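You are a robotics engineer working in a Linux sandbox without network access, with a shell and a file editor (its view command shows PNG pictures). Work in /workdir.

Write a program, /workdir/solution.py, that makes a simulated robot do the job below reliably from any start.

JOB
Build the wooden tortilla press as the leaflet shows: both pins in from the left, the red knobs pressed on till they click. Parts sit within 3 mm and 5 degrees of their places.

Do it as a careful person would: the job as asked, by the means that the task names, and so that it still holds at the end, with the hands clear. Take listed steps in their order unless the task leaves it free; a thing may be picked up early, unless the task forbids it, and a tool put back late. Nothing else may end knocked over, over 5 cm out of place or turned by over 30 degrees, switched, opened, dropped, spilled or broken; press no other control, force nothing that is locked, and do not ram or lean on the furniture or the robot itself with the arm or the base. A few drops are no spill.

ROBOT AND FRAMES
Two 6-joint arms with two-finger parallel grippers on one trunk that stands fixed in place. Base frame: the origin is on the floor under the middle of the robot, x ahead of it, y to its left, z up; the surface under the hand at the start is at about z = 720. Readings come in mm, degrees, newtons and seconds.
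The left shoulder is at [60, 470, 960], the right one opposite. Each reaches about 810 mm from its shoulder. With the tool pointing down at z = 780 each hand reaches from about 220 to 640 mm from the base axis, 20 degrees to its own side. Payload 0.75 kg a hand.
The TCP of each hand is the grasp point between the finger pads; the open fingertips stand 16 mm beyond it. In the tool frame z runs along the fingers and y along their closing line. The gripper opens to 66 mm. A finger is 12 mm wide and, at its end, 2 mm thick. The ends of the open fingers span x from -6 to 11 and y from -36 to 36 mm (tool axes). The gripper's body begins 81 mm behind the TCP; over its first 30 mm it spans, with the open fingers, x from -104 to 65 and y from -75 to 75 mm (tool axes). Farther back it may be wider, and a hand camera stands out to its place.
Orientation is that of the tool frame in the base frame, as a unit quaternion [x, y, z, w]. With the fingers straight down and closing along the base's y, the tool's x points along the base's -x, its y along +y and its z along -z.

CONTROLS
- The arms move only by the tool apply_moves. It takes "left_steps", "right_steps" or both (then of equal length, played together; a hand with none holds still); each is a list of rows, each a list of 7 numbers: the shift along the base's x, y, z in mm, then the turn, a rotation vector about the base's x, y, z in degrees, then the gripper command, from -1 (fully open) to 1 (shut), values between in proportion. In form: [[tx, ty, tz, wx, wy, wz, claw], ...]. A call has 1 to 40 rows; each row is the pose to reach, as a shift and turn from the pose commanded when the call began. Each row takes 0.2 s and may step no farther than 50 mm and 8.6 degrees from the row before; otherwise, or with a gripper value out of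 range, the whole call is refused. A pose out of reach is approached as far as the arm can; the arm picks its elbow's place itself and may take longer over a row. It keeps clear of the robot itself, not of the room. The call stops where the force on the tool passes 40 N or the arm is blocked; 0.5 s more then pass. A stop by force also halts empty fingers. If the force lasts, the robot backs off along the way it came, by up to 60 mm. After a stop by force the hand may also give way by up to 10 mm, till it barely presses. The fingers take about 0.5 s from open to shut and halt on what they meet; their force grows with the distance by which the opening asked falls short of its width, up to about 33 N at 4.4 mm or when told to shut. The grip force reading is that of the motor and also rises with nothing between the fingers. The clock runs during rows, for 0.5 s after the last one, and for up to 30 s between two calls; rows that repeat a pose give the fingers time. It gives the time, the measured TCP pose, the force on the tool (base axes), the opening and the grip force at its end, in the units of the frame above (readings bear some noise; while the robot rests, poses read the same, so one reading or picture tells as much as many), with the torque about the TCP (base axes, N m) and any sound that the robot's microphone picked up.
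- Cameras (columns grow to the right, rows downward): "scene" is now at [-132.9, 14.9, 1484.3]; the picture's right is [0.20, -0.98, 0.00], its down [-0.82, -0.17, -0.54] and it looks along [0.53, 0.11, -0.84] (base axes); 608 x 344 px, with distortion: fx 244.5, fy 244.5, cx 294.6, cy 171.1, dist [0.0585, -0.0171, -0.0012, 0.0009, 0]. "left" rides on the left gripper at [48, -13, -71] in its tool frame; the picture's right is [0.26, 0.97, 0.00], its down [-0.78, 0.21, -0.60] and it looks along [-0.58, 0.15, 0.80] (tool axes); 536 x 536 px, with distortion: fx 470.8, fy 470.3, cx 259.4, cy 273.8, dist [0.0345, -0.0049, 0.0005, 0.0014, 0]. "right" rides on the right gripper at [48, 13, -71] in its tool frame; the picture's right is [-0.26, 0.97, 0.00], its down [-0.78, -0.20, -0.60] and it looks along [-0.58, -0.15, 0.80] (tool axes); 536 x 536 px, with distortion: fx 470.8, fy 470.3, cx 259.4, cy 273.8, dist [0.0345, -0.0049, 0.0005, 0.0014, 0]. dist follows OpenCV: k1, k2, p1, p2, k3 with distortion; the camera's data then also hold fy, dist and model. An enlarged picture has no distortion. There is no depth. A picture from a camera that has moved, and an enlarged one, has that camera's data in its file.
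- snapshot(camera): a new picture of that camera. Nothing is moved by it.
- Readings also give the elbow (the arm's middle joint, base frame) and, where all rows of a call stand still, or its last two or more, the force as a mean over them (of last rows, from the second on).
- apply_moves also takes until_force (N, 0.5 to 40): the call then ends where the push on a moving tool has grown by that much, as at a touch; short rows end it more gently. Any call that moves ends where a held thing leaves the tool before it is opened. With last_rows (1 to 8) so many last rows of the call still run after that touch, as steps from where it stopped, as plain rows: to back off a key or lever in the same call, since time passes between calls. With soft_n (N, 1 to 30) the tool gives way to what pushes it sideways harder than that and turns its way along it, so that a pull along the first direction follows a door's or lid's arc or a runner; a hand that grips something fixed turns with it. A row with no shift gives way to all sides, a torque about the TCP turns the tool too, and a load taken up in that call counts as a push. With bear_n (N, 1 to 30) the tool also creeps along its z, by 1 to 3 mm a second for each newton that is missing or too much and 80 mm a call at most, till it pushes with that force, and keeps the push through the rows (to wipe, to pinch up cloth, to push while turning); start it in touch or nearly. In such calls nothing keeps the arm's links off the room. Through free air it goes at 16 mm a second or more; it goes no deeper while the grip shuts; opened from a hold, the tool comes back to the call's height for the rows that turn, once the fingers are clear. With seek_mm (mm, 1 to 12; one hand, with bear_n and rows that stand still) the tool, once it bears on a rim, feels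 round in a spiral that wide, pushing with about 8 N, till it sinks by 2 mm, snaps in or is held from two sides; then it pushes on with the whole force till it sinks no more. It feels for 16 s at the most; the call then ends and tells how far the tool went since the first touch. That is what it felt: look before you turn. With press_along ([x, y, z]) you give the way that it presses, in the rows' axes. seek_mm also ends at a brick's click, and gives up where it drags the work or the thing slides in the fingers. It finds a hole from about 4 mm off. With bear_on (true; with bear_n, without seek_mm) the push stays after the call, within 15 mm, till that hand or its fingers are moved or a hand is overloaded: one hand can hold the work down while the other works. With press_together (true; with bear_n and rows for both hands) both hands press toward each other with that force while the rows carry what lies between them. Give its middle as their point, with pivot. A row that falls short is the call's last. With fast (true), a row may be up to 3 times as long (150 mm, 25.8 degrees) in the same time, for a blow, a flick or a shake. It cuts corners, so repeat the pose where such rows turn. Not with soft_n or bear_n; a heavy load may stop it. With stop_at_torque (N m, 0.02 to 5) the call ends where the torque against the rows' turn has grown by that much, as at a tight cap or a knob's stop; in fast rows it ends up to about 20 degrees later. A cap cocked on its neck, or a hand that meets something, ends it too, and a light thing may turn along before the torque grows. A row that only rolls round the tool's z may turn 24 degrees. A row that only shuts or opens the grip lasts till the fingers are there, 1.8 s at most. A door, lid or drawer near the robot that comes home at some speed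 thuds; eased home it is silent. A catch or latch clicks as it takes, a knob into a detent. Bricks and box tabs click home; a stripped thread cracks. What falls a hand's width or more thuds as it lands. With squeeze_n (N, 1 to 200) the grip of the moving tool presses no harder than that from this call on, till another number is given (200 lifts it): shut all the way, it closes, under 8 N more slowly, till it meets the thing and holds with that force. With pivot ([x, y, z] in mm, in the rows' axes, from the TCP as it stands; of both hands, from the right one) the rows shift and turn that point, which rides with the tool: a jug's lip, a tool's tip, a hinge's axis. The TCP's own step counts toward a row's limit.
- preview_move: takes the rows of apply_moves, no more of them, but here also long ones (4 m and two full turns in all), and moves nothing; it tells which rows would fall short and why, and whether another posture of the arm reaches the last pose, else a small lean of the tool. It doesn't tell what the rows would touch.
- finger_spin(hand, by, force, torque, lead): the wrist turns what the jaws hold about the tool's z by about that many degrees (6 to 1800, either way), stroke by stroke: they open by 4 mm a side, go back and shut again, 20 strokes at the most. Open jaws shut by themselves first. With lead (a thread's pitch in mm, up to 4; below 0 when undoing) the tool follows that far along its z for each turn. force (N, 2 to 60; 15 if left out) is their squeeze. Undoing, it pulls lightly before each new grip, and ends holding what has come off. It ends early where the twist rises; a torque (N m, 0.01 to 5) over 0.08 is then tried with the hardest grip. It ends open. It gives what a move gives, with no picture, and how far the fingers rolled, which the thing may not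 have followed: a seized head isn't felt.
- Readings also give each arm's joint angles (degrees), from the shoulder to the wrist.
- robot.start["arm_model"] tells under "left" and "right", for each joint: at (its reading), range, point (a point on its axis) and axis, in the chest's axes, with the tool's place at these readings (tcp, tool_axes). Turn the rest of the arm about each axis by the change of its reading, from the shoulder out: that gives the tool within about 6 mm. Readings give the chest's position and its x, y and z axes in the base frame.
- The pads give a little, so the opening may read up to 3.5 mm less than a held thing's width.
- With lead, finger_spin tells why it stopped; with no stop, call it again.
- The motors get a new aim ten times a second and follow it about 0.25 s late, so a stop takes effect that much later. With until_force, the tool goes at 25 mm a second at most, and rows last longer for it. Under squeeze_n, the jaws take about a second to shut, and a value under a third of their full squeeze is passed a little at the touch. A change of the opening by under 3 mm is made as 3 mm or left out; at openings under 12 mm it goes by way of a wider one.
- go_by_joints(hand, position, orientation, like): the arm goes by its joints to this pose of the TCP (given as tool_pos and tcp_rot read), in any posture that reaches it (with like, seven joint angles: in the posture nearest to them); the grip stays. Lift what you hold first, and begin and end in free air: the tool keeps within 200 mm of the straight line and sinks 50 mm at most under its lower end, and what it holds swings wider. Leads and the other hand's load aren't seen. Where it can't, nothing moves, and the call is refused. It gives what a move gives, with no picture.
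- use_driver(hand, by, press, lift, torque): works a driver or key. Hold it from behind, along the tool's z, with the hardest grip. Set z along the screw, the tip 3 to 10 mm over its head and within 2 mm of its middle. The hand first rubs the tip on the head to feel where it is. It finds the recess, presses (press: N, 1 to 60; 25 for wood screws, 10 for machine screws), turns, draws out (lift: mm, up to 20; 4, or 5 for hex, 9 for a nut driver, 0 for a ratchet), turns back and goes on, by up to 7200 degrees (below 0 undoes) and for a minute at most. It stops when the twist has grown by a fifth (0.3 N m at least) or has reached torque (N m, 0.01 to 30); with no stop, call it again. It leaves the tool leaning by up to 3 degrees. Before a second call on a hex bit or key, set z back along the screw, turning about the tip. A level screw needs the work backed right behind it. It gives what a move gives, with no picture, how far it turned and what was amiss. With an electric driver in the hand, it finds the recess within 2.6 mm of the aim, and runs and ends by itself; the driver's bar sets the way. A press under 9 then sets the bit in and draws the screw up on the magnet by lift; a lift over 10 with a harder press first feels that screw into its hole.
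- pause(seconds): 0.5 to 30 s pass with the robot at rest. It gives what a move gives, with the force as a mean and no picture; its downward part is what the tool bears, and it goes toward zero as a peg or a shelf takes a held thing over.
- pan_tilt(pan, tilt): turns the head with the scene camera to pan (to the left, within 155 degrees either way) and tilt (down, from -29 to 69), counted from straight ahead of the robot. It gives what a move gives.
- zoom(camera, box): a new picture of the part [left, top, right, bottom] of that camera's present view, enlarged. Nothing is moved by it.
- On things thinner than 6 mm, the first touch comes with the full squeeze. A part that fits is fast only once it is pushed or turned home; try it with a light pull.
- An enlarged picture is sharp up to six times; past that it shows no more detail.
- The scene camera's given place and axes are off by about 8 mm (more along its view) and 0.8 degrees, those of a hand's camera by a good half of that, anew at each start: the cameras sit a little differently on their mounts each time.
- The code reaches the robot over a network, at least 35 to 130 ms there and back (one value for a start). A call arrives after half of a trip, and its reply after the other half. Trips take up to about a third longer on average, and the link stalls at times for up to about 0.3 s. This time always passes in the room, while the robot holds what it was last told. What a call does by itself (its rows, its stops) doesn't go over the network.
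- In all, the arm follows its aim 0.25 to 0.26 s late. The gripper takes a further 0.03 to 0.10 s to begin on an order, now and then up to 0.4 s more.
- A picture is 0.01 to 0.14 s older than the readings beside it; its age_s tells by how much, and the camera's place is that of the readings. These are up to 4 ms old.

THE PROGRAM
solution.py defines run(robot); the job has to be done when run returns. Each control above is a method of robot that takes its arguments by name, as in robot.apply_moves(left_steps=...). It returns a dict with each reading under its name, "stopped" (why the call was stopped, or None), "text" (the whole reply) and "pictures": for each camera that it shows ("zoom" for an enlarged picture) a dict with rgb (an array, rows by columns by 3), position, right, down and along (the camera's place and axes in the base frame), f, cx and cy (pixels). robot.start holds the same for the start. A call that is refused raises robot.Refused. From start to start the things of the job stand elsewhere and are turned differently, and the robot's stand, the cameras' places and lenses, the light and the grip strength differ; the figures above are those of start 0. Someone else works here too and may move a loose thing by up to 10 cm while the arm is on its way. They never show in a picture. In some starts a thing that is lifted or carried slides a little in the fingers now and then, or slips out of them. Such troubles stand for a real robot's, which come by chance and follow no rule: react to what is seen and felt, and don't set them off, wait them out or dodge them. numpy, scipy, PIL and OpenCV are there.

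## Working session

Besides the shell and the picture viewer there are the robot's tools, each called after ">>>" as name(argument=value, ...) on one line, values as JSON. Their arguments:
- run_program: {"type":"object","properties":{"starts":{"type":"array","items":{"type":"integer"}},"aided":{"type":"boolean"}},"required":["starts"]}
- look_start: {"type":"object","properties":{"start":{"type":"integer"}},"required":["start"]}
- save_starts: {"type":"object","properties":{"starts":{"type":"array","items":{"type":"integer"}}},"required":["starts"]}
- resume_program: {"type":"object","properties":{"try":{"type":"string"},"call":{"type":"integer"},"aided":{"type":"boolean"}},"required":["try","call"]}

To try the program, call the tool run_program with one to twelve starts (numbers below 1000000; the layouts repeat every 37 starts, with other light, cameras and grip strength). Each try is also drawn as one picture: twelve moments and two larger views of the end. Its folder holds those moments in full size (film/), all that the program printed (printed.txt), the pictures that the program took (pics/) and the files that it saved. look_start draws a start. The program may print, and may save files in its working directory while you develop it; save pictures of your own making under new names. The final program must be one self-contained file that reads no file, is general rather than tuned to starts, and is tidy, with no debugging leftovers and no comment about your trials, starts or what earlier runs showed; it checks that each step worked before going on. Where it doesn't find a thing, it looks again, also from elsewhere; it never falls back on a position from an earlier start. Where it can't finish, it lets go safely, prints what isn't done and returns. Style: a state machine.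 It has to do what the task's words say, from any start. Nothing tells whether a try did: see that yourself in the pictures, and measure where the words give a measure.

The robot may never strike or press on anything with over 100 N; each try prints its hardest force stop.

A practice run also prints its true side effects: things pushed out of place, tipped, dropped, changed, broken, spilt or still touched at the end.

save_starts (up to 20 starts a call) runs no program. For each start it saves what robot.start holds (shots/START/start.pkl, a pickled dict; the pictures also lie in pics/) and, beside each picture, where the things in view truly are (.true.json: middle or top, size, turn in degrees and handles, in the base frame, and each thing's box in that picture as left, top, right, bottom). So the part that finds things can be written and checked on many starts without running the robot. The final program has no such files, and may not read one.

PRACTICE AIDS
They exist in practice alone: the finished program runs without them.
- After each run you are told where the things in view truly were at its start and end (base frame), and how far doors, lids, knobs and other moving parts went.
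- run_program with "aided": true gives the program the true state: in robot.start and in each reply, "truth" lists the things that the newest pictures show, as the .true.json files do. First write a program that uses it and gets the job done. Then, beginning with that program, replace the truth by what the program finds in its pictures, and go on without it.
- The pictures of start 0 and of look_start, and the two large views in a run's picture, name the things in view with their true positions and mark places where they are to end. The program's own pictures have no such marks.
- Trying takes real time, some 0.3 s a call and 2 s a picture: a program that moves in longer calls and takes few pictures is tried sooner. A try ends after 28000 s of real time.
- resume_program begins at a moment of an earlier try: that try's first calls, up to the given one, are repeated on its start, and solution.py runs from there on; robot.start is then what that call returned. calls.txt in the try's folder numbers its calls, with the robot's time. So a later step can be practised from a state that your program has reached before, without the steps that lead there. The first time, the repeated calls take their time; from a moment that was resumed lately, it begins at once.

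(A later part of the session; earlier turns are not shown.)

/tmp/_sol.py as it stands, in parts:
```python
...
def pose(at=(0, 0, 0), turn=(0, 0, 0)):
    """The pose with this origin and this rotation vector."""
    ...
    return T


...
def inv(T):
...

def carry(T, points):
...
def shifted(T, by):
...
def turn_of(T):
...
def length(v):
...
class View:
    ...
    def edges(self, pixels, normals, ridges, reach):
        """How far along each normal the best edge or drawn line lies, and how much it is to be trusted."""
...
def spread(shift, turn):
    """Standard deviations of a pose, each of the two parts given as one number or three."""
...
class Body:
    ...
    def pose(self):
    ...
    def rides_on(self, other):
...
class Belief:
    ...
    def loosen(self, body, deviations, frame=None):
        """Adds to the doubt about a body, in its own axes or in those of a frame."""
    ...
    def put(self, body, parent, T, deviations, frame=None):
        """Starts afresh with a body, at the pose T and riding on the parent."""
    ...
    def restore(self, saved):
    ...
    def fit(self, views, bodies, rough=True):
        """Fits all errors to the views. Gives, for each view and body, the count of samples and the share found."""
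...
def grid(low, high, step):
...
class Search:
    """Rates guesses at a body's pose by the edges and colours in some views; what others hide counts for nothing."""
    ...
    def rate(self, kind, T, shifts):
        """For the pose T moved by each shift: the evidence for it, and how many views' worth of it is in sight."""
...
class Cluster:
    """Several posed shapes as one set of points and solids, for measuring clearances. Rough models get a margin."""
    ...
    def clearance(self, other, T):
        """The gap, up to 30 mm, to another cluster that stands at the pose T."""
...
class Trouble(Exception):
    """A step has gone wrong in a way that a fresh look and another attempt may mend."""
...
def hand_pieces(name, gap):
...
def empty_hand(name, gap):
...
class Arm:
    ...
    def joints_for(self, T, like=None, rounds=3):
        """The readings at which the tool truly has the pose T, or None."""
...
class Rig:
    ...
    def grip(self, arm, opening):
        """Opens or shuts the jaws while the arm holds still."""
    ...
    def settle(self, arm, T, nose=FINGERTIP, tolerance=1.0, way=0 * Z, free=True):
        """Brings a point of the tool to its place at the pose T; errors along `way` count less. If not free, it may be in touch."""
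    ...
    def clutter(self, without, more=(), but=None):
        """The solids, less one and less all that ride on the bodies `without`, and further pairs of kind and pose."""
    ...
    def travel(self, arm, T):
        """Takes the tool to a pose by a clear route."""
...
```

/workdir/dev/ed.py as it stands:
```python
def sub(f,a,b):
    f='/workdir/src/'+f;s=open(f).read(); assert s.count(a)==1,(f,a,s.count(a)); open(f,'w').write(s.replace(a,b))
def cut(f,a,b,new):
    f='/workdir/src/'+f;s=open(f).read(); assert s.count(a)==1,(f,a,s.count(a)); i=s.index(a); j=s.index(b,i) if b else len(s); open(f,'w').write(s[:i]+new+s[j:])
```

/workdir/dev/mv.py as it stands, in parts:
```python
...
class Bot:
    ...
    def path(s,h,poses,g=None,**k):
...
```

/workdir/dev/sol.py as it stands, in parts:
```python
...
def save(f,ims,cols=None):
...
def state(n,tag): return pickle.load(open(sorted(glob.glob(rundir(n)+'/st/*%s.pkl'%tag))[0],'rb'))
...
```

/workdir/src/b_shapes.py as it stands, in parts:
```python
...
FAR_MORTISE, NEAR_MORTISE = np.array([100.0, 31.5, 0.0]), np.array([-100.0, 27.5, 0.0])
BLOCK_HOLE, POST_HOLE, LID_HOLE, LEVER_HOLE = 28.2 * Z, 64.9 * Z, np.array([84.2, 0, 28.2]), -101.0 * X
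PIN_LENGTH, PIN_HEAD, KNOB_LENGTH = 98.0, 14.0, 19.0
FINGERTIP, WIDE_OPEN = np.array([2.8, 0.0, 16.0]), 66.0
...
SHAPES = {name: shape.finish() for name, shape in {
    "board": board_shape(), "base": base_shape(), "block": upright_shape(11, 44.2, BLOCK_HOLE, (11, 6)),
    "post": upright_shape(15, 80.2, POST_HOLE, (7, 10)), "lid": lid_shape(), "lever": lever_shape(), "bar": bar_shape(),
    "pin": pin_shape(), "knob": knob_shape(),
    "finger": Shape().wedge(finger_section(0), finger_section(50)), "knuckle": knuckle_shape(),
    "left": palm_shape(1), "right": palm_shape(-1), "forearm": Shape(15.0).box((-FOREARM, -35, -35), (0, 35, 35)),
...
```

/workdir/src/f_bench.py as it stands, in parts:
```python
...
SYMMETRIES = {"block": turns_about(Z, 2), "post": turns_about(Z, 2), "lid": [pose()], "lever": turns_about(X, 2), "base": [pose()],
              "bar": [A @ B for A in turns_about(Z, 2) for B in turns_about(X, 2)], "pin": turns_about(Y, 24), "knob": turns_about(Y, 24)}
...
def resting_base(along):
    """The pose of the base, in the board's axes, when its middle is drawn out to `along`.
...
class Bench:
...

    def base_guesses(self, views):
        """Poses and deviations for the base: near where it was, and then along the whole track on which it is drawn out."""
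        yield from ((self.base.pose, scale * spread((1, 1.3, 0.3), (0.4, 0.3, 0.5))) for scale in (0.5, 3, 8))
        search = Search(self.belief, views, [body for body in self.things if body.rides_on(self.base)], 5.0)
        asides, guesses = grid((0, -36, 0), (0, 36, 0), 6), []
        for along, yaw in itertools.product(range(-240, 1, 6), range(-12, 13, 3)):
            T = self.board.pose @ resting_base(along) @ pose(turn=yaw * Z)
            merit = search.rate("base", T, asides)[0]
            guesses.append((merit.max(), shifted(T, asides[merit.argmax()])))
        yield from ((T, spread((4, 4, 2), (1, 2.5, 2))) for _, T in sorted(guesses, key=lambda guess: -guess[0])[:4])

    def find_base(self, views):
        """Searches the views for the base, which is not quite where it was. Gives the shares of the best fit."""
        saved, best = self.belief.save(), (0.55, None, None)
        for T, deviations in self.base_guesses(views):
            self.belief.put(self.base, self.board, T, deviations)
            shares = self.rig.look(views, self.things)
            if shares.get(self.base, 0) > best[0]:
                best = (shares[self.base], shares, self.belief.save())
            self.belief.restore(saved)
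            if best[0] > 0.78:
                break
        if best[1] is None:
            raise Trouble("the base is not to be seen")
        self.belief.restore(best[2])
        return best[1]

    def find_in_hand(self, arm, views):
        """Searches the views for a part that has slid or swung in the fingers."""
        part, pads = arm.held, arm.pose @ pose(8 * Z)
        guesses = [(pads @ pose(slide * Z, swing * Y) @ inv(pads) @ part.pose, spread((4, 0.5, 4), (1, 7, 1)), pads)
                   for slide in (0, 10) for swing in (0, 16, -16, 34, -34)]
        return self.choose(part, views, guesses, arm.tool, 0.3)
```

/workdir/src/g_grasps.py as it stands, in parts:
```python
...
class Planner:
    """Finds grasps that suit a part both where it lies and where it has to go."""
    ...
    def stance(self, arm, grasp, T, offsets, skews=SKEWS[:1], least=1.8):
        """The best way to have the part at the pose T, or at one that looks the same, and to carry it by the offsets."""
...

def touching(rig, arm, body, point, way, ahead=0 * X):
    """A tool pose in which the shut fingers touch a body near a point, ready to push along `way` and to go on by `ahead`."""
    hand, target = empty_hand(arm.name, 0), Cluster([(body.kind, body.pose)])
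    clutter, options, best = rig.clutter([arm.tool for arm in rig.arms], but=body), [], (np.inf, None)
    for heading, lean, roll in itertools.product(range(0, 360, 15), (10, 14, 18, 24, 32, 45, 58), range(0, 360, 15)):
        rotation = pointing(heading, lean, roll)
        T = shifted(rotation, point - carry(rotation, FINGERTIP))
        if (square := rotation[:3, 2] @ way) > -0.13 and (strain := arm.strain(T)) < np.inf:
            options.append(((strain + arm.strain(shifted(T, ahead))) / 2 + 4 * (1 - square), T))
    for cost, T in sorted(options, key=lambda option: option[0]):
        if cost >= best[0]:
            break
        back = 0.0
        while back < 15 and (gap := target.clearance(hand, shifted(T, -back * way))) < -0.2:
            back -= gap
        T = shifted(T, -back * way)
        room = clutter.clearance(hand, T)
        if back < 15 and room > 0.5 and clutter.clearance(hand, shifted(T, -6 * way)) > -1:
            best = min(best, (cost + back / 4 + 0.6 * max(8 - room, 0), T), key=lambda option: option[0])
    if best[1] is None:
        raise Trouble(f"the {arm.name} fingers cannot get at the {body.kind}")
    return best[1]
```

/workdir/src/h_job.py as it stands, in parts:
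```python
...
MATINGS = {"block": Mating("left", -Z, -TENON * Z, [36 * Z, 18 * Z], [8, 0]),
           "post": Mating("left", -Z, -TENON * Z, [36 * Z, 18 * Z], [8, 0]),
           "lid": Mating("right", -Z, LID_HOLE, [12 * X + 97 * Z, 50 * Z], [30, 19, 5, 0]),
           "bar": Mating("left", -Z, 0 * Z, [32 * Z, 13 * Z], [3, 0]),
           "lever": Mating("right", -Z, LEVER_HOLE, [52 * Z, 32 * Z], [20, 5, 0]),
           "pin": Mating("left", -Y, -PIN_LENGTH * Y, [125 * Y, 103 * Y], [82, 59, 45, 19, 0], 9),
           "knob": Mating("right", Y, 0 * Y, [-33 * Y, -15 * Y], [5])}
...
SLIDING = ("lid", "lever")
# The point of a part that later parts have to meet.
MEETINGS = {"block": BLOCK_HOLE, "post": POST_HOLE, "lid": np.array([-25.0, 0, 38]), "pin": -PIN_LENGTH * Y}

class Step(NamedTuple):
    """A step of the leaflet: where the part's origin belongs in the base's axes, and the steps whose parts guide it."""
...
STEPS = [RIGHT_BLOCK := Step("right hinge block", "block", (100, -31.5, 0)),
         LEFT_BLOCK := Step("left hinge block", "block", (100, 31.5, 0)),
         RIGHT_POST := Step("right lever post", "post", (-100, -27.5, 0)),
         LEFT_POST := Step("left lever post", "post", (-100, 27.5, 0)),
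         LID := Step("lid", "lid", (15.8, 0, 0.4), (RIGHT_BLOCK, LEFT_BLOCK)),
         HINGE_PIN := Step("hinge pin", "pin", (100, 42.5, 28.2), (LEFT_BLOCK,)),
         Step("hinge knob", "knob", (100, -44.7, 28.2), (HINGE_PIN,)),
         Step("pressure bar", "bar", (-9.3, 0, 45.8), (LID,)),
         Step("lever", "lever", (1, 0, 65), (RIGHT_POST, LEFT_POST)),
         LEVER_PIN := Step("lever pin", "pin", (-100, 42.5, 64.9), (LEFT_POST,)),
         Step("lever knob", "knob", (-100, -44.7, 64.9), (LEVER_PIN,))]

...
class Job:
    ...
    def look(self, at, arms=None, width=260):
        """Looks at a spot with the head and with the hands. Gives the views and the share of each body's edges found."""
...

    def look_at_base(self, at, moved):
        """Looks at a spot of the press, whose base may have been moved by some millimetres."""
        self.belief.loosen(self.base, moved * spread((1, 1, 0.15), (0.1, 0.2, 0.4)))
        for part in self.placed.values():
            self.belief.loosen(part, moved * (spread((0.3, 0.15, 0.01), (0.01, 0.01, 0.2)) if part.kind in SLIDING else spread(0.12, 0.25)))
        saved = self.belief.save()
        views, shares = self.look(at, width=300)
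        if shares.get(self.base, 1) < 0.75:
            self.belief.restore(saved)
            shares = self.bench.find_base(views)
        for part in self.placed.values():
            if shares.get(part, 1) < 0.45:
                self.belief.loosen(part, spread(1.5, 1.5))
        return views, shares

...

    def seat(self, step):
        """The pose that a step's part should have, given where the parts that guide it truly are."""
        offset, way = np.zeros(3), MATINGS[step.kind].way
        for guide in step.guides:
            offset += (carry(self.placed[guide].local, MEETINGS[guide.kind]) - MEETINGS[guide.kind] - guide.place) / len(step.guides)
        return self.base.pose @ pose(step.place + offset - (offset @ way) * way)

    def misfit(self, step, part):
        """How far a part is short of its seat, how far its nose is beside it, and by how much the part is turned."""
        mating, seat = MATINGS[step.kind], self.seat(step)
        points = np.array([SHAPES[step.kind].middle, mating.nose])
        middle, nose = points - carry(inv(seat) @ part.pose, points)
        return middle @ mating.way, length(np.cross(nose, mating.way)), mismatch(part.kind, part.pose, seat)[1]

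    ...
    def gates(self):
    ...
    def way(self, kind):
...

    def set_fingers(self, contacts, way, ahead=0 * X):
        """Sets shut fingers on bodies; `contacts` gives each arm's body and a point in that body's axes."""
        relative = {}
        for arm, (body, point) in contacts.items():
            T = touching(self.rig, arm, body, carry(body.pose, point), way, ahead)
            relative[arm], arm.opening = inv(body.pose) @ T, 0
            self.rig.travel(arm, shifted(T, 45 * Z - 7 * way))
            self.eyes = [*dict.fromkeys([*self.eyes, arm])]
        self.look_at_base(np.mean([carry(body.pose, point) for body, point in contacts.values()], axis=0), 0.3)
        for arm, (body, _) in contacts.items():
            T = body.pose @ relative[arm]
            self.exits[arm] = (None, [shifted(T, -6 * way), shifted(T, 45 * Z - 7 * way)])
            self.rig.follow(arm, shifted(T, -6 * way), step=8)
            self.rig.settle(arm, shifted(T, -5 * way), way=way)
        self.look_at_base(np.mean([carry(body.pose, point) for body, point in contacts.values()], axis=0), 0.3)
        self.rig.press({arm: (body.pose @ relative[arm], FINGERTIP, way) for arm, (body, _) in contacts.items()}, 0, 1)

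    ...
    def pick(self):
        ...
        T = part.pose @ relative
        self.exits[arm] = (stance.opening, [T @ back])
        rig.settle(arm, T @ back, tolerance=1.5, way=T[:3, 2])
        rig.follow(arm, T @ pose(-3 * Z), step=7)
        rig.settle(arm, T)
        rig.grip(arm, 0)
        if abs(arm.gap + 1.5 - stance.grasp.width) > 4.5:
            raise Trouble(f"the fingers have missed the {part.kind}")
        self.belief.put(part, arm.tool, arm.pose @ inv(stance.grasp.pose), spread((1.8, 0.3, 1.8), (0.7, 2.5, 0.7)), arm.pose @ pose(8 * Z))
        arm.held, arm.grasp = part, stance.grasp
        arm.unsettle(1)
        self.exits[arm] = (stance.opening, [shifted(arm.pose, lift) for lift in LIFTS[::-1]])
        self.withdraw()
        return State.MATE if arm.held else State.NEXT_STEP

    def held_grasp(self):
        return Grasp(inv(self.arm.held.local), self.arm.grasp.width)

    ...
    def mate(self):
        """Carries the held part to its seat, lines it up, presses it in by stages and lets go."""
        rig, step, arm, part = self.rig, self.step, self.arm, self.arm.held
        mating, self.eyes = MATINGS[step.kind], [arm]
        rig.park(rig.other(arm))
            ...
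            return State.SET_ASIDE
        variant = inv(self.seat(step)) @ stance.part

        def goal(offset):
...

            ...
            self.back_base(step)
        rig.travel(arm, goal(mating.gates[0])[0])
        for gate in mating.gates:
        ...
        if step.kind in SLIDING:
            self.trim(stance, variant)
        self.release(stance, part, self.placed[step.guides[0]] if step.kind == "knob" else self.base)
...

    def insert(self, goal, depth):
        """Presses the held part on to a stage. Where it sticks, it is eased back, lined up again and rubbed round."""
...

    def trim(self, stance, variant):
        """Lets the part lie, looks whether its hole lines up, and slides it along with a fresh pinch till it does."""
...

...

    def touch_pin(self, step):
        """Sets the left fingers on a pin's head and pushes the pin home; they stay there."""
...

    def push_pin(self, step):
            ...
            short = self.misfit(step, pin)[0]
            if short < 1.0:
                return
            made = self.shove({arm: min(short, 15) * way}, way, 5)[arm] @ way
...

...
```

```bash
cd /workdir; cat > /tmp/e.py <<'E'
import sys; sys.path.insert(0,'/workdir/dev')
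from ed import *
sub('b_shapes.py','64.9 * Z','64.5 * Z')
sub('h_job.py','(15.8, 0, 0.4)','(15.8, 0, 0)')
sub('h_job.py','(100, 42.5, 28.2), (LEFT_BLOCK,))','(100, 42.5, 28.2), (LEFT_BLOCK, LID, RIGHT_BLOCK))')
sub('h_job.py','(-9.3, 0, 45.8)','(-9.3, 0, 45.2)')
sub('h_job.py','Step("lever", "lever", (1, 0, 65)','LEVER := Step("lever", "lever", (1, 0, 64.2)')
sub('h_job.py','(-100, 42.5, 64.9), (LEFT_POST,))','(-100, 42.5, 64.5), (LEFT_POST, LEVER, RIGHT_POST))')
sub('h_job.py','(-100, -44.7, 64.9)','(-100, -44.7, 64.5)')
sub('h_job.py','[82, 59, 45, 19, 0], 9)','[80, 52, 19, 0], 9.5)')
sub('h_job.py','"lid": np.array([-25.0, 0, 38]), ','"lid": np.array([-25.0, 0, 38]), "lever": LEVER_HOLE, ')
sub('h_job.py','''# The point of a part that later parts''','''# How far a seated part may give when it is touched: blocks and posts rock in their mortises.
PLAY = {**dict.fromkeys(("block", "post"), spread((0.15, 0.15, 0.25), (1.0, 0.6, 0.5))),
        **dict.fromkeys(SLIDING, spread((0.4, 0.3, 0.02), (0.02, 0.02, 0.2))),
        "bar": spread(0.12, 0.2), "pin": spread(0.4, 0.4), "knob": spread(0.12, 0.25)}
# The point of a part that later parts''')
sub('h_job.py','''    def look_at_base(self, at, moved):
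        """Looks at a spot of the press, whose base may have been moved by some millimetres."""
        self.belief.loosen(self.base, moved * spread((1, 1, 0.15), (0.1, 0.2, 0.4)))
        for part in self.placed.values():
            self.belief.loosen(part, moved * (spread((0.3, 0.15, 0.01), (0.01, 0.01, 0.2)) if part.kind in SLIDING else spread(0.12, 0.25)))
''','''    def loosen_press(self, moved):
        self.belief.loosen(self.base, moved * spread((1, 1, 0.15), (0.1, 0.2, 0.4)))
        for part in self.placed.values():
            self.belief.loosen(part, moved * PLAY[part.kind])

    def look_at_base(self, at, moved):
        """Looks at a spot of the press, which may have been moved by some millimetres."""
        self.loosen_press(moved)
''')
cut('h_job.py','    def seat(self, step):','    def misfit(','''    def seat(self, step, guides=None):
        """The pose that a step's part should have, given where the parts that guide it truly are."""
        offset, guides = np.zeros(3), guides or step.guides
        for guide in guides:
            offset += (carry(self.placed[guide].local, MEETINGS[guide.kind]) - MEETINGS[guide.kind] - guide.place) / len(guides)
        return self.base.pose @ pose(step.place + offset * (1, step.kind != "pin", 1))

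''')
sub('h_job.py','''        self.belief.put(part, arm.tool, arm.pose @ inv(stance.grasp.pose), spread((1.8, 0.3, 1.8), (0.7, 2.5, 0.7)), arm.pose @ pose(8 * Z))
        arm.held, arm.grasp = part, stance.grasp
''','''        self.take(part, stance.grasp.pose)
        arm.grasp = stance.grasp
''')
sub('h_job.py','''    def held_grasp(self):''','''    def take(self, part, grasp):
        """Notes that the working hand holds a part, with the tool at about this pose in the part's axes."""
        arm = self.arm
        self.belief.put(part, arm.tool, arm.pose @ inv(grasp), spread((1.8, 0.3, 1.8), (0.7, 2.5, 0.7)), arm.pose @ pose(8 * Z))
        arm.held = part

    def held_grasp(self):''')
cut('h_job.py','        variant = inv(self.seat(step)) @ stance.part\n','        rig.travel(arm, goal(mating.gates[0])[0])','''        self.take(part, inv(self.seat(step)) @ stance.tool)

        def goal(offset):
            """The tool's pose, the nose and the way. A pin is steered by the hole that it has to enter next."""
            ahead = step.guides[np.digitize(offset[1], (79, 51))] if step.kind == "pin" else None
            T = self.seat(step, ahead and [ahead]) @ pose(offset) @ inv(part.local)
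            return T, carry(part.local, mating.nose), self.way(step.kind)

        if step.kind == "knob":
            self.touch_pin(step.guides[0])
        if step.kind == "pin":
            self.back_upright(step, stance)
''')
sub('h_job.py','self.trim(stance, variant)','self.trim(stance)')
cut('h_job.py','    def trim(self, stance, variant):','    def touch_pin(','''    def trim(self, stance):
        """Lets the part lie, looks whether its hole lines up, and slides it along with a fresh pinch till it does."""
        rig, arm, part = self.rig, self.arm, self.arm.held
        offset, arm.held = inv(self.seat(self.step)) @ part.pose, None
        for _ in range(4):
            flat = self.seat(self.step) @ pose(offset[:3, 3] * (1, 1, 0), turn_of(offset) * Z)
            self.belief.put(part, self.base, flat, spread((2, 1, 0.15), (0.1, 0.1, 0.8)))
            rig.grip(arm, stance.opening)
            self.look_at_base(carry(part.pose, MATINGS[part.kind].nose), 0.5)
            offset = inv(self.seat(self.step)) @ part.pose
            if abs(offset[0, 3]) < 0.8:
                return
            rig.grip(arm, 0)
            rig.settle(arm, shifted(arm.pose, -offset[0, 3] * self.base.pose[:3, 0]), tolerance=0.3, free=False)
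            offset[0, 3] = 0
        self.belief.loosen(part, spread((2, 1, 0), (0, 0, 0.8)))

    def back_upright(self, step, stance):
        """Sets the right fingers against the top of the block or post that a pin enters last, so that it cannot tip."""
        upright = self.placed[step.guides[-1]]
        point = MEETINGS[upright.kind] + (0, SHAPES[upright.kind].skin[:, 1].min(), 10)
        left_hand = [(kind, stance.tool @ T) for kind, T in hand_pieces("left", stance.opening)]
        self.set_fingers({self.rig.right: (upright, point)}, -self.way("pin"), keep_off=left_hand)
        self.loosen_press(1)
        self.eyes = [self.arm]

''')
sub('h_job.py','def set_fingers(self, contacts, way, ahead=0 * X):','def set_fingers(self, contacts, way, ahead=0 * X, keep_off=()):')
sub('h_job.py','carry(body.pose, point), way, ahead)','carry(body.pose, point), way, ahead, keep_off)')
sub('g_grasps.py','def touching(rig, arm, body, point, way, ahead=0 * X):','def touching(rig, arm, body, point, way, ahead=0 * X, keep_off=()):')
sub('g_grasps.py','rig.clutter([arm.tool for arm in rig.arms], but=body)','rig.clutter([arm.tool for arm in rig.arms], keep_off, body)')
sub('h_job.py','            if short < 1.0:\n','            if short < 1.3:\n')
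cut('f_bench.py','''    def base_guesses(''','''    def find_in_hand''','''    def base_guesses(self, views):
        """Poses for the base along the whole track on which it is drawn out, the most likely first."""
        search = Search(self.belief, views, [body for body in self.things if body.rides_on(self.base)], 5.0)
        asides, guesses = grid((0, -36, 0), (0, 36, 0), 6), []
        for along, yaw in itertools.product(range(-240, 1, 6), range(-12, 13, 3)):
            T = self.board.pose @ resting_base(along) @ pose(turn=yaw * Z)
            merit = search.rate("base", T, asides)[0]
            guesses.append((merit.max(), shifted(T, asides[merit.argmax()])))
        return [T for _, T in sorted(guesses, key=lambda guess: -guess[0])]

    def fit_base(self, views, guesses, least):
        """Fits the base from guesses (pose, deviations). Gives the shares of the best fit if it shows enough of its edges."""
        saved, best = self.belief.save(), (least, None, None)
        for T, deviations in guesses:
            self.belief.put(self.base, self.board, T, deviations)
            shares = self.rig.look(views, self.things)
            if shares.get(self.base, 0) > best[0]:
                best = (shares[self.base] + 0.03, shares, self.belief.save())
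            self.belief.restore(saved)
        self.belief.restore(best[2] or saved)
        return best[1]

    def find_base(self, views):
        """Searches the views for the base, first near where it was. Gives the shares of the fit."""
        near = [(self.base.pose, scale * spread((1, 1.3, 0.3), (0.4, 0.3, 0.5))) for scale in (0.5, 3, 8)]
        shares = (self.fit_base(views, near, 0.6)
                  or self.fit_base(views, [(T, spread((4, 4, 2), (1, 2.5, 2))) for T in self.base_guesses(views)[:4]], 0.72))
        if not shares:
            raise Trouble("the base is not to be seen")
        return shares

''')
E
python3 /tmp/e.py
cat > dev/q1.py <<'E'
from sol import *
job=state(20,'0520_mate');rig=job.rig
new={s.name:s for s in STEPS};job.placed={new[s.name]:p for s,p in job.placed.items()}
for step in (LEVER_PIN,HINGE_PIN):
    job.step=step
    hp=job.placed.pop(HINGE_PIN,None) if step is HINGE_PIN else None
    if hp: hp.known=False; job.placed[STEPS[6]].known=False;job.placed[LEVER].known=False
    st=Planner(rig,job.bench,job.arm.held).stance(job.arm,job.held_grasp(),job.seat(step),job.gates(),least=0.2)
    up=job.placed[step.guides[-1]]
    up.local=up.local@min(SYMMETRIES[up.kind],key=lambda S:length(turn_of(up.local@S)))
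    point = MEETINGS[up.kind] + (0, SHAPES[up.kind].skin[:, 1].min(), 10)
    lh=[(kind, st.tool @ T) for kind, T in hand_pieces("left", st.opening)]
    t=time.time();T=touching(rig,rig.right,up,carry(up.pose,point),-job.way('pin'),keep_off=lh)
    print(point,carry(inv(up.pose)@T,FINGERTIP),T[:3,2],T[:3,0],rig.right.joints_for(T),time.time()-t,Cluster(lh).clearance(empty_hand('right',0),T))
E
cd dev; python3 q1.py
```

```text
[  0.  -15.   74.5] [ -0.   -16.47  74.52] [-0.42  0.73 -0.53] [-0.8  -0.03  0.6 ] [ 41.57  34.8  107.07  76.98  58.72   1.51] 3.2416861057281494 10.91851806640625
[  0.  -11.   38.2] [ -0.02 -12.4   38.22] [ 0.    0.85 -0.53] [-1.  0. -0.] [ 31.2   47.66  84.12  81.97  47.19 -28.06] 2.1176934242248535 9.588424682617188
```

```bash
cd /workdir; ls; ls runs | tail; wc -l src/*.py; cat dev/cfg.py; cat dev/res.sh; cat dev/build.sh; cat dev/x4.py
```

```text
R.pkl
R2.pkl
R3.pkl
__pycache__
dev
m.png
m0.png
m1.png
m2.png
m3.png
mont.py
pics
runs
shots
solution.py
src
start0
t1.py
t2.py
t3.py
tab.py
012_start1
013_start1
014_start1
015_start1
016_start1
017_start1
018_start1
019_start1
020_start1
021_start1
   148 src/a_geometry.py
   239 src/b_shapes.py
   344 src/c_vision.py
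    79 src/d_search.py
   443 src/e_robot.py
   170 src/f_bench.py
   172 src/g_grasps.py
   674 src/h_job.py
    64 src/z_dev.py
  2333 total
_CFG['stop'] = lambda s, name: (s.attempts.get((s.state, s.step), 0) > 3 and name not in ('next_step', 'return_base')) or (False)
_CFG['resume'] = '/workdir/runs/020_start1/st/state0520_mate.pkl'
def _fix(job):
    pass
_CFG['fix'] = _fix
#!/bin/bash
# res.sh RUN CALL_STATE [stop-expression] [fix-body]
cd /workdir; f=$(ls /workdir/runs/$(printf %03d $1)_*/st/state$2*.pkl | head -1); echo $f
cat > dev/cfg.py <<EOT
_CFG['stop'] = lambda s, name: (s.attempts.get((s.state, s.step), 0) > 3 and name not in ('next_step', 'return_base')) or (${3:-False})
_CFG['resume'] = '$f'
def _fix(job):
    ${4:-pass}
_CFG['fix'] = _fix
EOT
dev/build.sh dev/x4.py dev/cfg.py
#!/bin/bash
# build.sh extra.py : sections + harness + an experiment
cd /workdir; cat src/[a-y]_*.py src/z_dev.py "$@" > solution.py; python3 -m py_compile solution.py && wc -l solution.py

# ---- dev wrapper
_CFG = dict(stop=None, resume=None)
def _rel(job, body):
    T = inv(job.base.pose) @ body.pose
    return '%s %s' % (T[:3, 3], turn_of(T))
def _wrap(cls, name, after=None):
    f = getattr(cls, name)
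    def g(s, *a, **k):
        n0 = _DEV['n']
        try: r = f(s, *a, **k)
        except Trouble as e:
            _say('  !', name, e); raise
        if after: after(s, r, n0, *a, **k)
        return r
    setattr(cls, name, g)
def _sd(job, body, other, point): return np.sqrt(np.diag(job.belief.doubt(body, other, point)))
def _after_watch(s, r, n0, moved):
    arm = s.arm; part = arm.held; nose = carry(part.pose, MATINGS[part.kind].nose)
    _say('  watch', r, 'nose', carry(inv(s.seat(s.step)), nose) - MATINGS[part.kind].nose, 'ang %.1f' % s.misfit(s.step, part)[2], 'sd', _sd(s, part, s.base, nose), 'F', arm.force, 'gap', arm.gap)
_wrap(Job, 'watch', _after_watch)
_wrap(Job, 'look_at_base', lambda s, r, n0, *a: _say('  base', s.base.local[:3, 3], turn_of(s.base.local), 'ends', s.bench.base_ends.round(1).tolist()))
_wrap(Job, 'plan', lambda s, r, n0, parts: _say('  plan', r[0].kind, r[0].middle, r[1].arm.name, 'cost %.1f+%.1f' % (r[1].cost, r[1].grasp.cost), 'z', r[1].tool[:3, 2].round(2).tolist(), 'open', r[1].opening, 'tip', carry(r[1].grasp.pose, FINGERTIP)))
_wrap(Job, 'release', lambda s, r, n0, st, part, parent: _say('  released', _rel(s, part)))
_wrap(Rig, 'settle', lambda s, r, n0, arm, T, nose=FINGERTIP, *a, **k: _say('  settle', arm.name[0], _DEV['n'] - n0, 'calls miss', carry(T, nose) - carry(arm.pose, nose), 'ang %.1f' % apart(T, arm.pose)[1], 'F', arm.force))
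_wrap(Rig, 'press', lambda s, r, n0, goals, *a, **k: _say('  press', _DEV['n'] - n0, 'calls', *('%s miss %s F %s' % (arm.name[0], carry(T, nose) - carry(arm.pose, nose), arm.force) for arm, (T, nose, _) in goals.items())))
_wrap(Rig, 'grip', lambda s, r, n0, arm, opening: _say('  grip', arm.name[0], opening, '->', arm.gap))
_wrap(Rig, 'travel', lambda s, r, n0, arm, T: _say('  travel', arm.name[0], carry(arm.pose, FINGERTIP), 'miss %.1f %.1f' % apart(T, arm.pose), 'q', arm.q.round(0)))
class _Stop(Exception): pass
def _state(name):
    f = getattr(Job, name)
    def g(s):
        _say('=====', name, s.step.name, s.attempts.get((s.state, s.step)), 'cpu %.0f' % _time.process_time())
        if name in ('next_step', 'return_base', 'report'):
            for step, part in list(s.placed.items())[-1 if name == 'next_step' else 0:]:
                _say('  placed', step.name, _rel(s, part), 'misfit', np.array(s.misfit(step, part)))
        _dump('state%04d_%s' % (_DEV['n'], name), s)
        if _CFG['stop'] and _CFG['stop'](s, name): raise _Stop
        try: return f(s)
        except Trouble as e:
            _say('  TROUBLE', e); raise
    setattr(Job, name, g)
for _n in 'survey draw_base next_step pick set_aside mate push_home let_go return_base report'.split(): _state(_n)
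def run(robot):
    _register()
    if _CFG['resume']:
        job = _pickle.load(open(_CFG['resume'], 'rb')); job.rig.robot = robot
        new = {s.name: s for s in STEPS}; job.step = new[job.step.name]; job.attempts = {}
        job.placed = {new[s.name]: p for s, p in job.placed.items()}; job.clicked = {new[s.name] for s in job.clicked}
        _DEV['n'] = int(_os.path.basename(_CFG['resume'])[5:9])
        if _CFG.get('fix'): _CFG['fix'](job)
    else: job = Job(robot)
    _DEV['job'] = job
    try: job.run()
    except _Stop: _say('stopped by request')
    except Exception:
        import traceback; _say(traceback.format_exc()); raise
```

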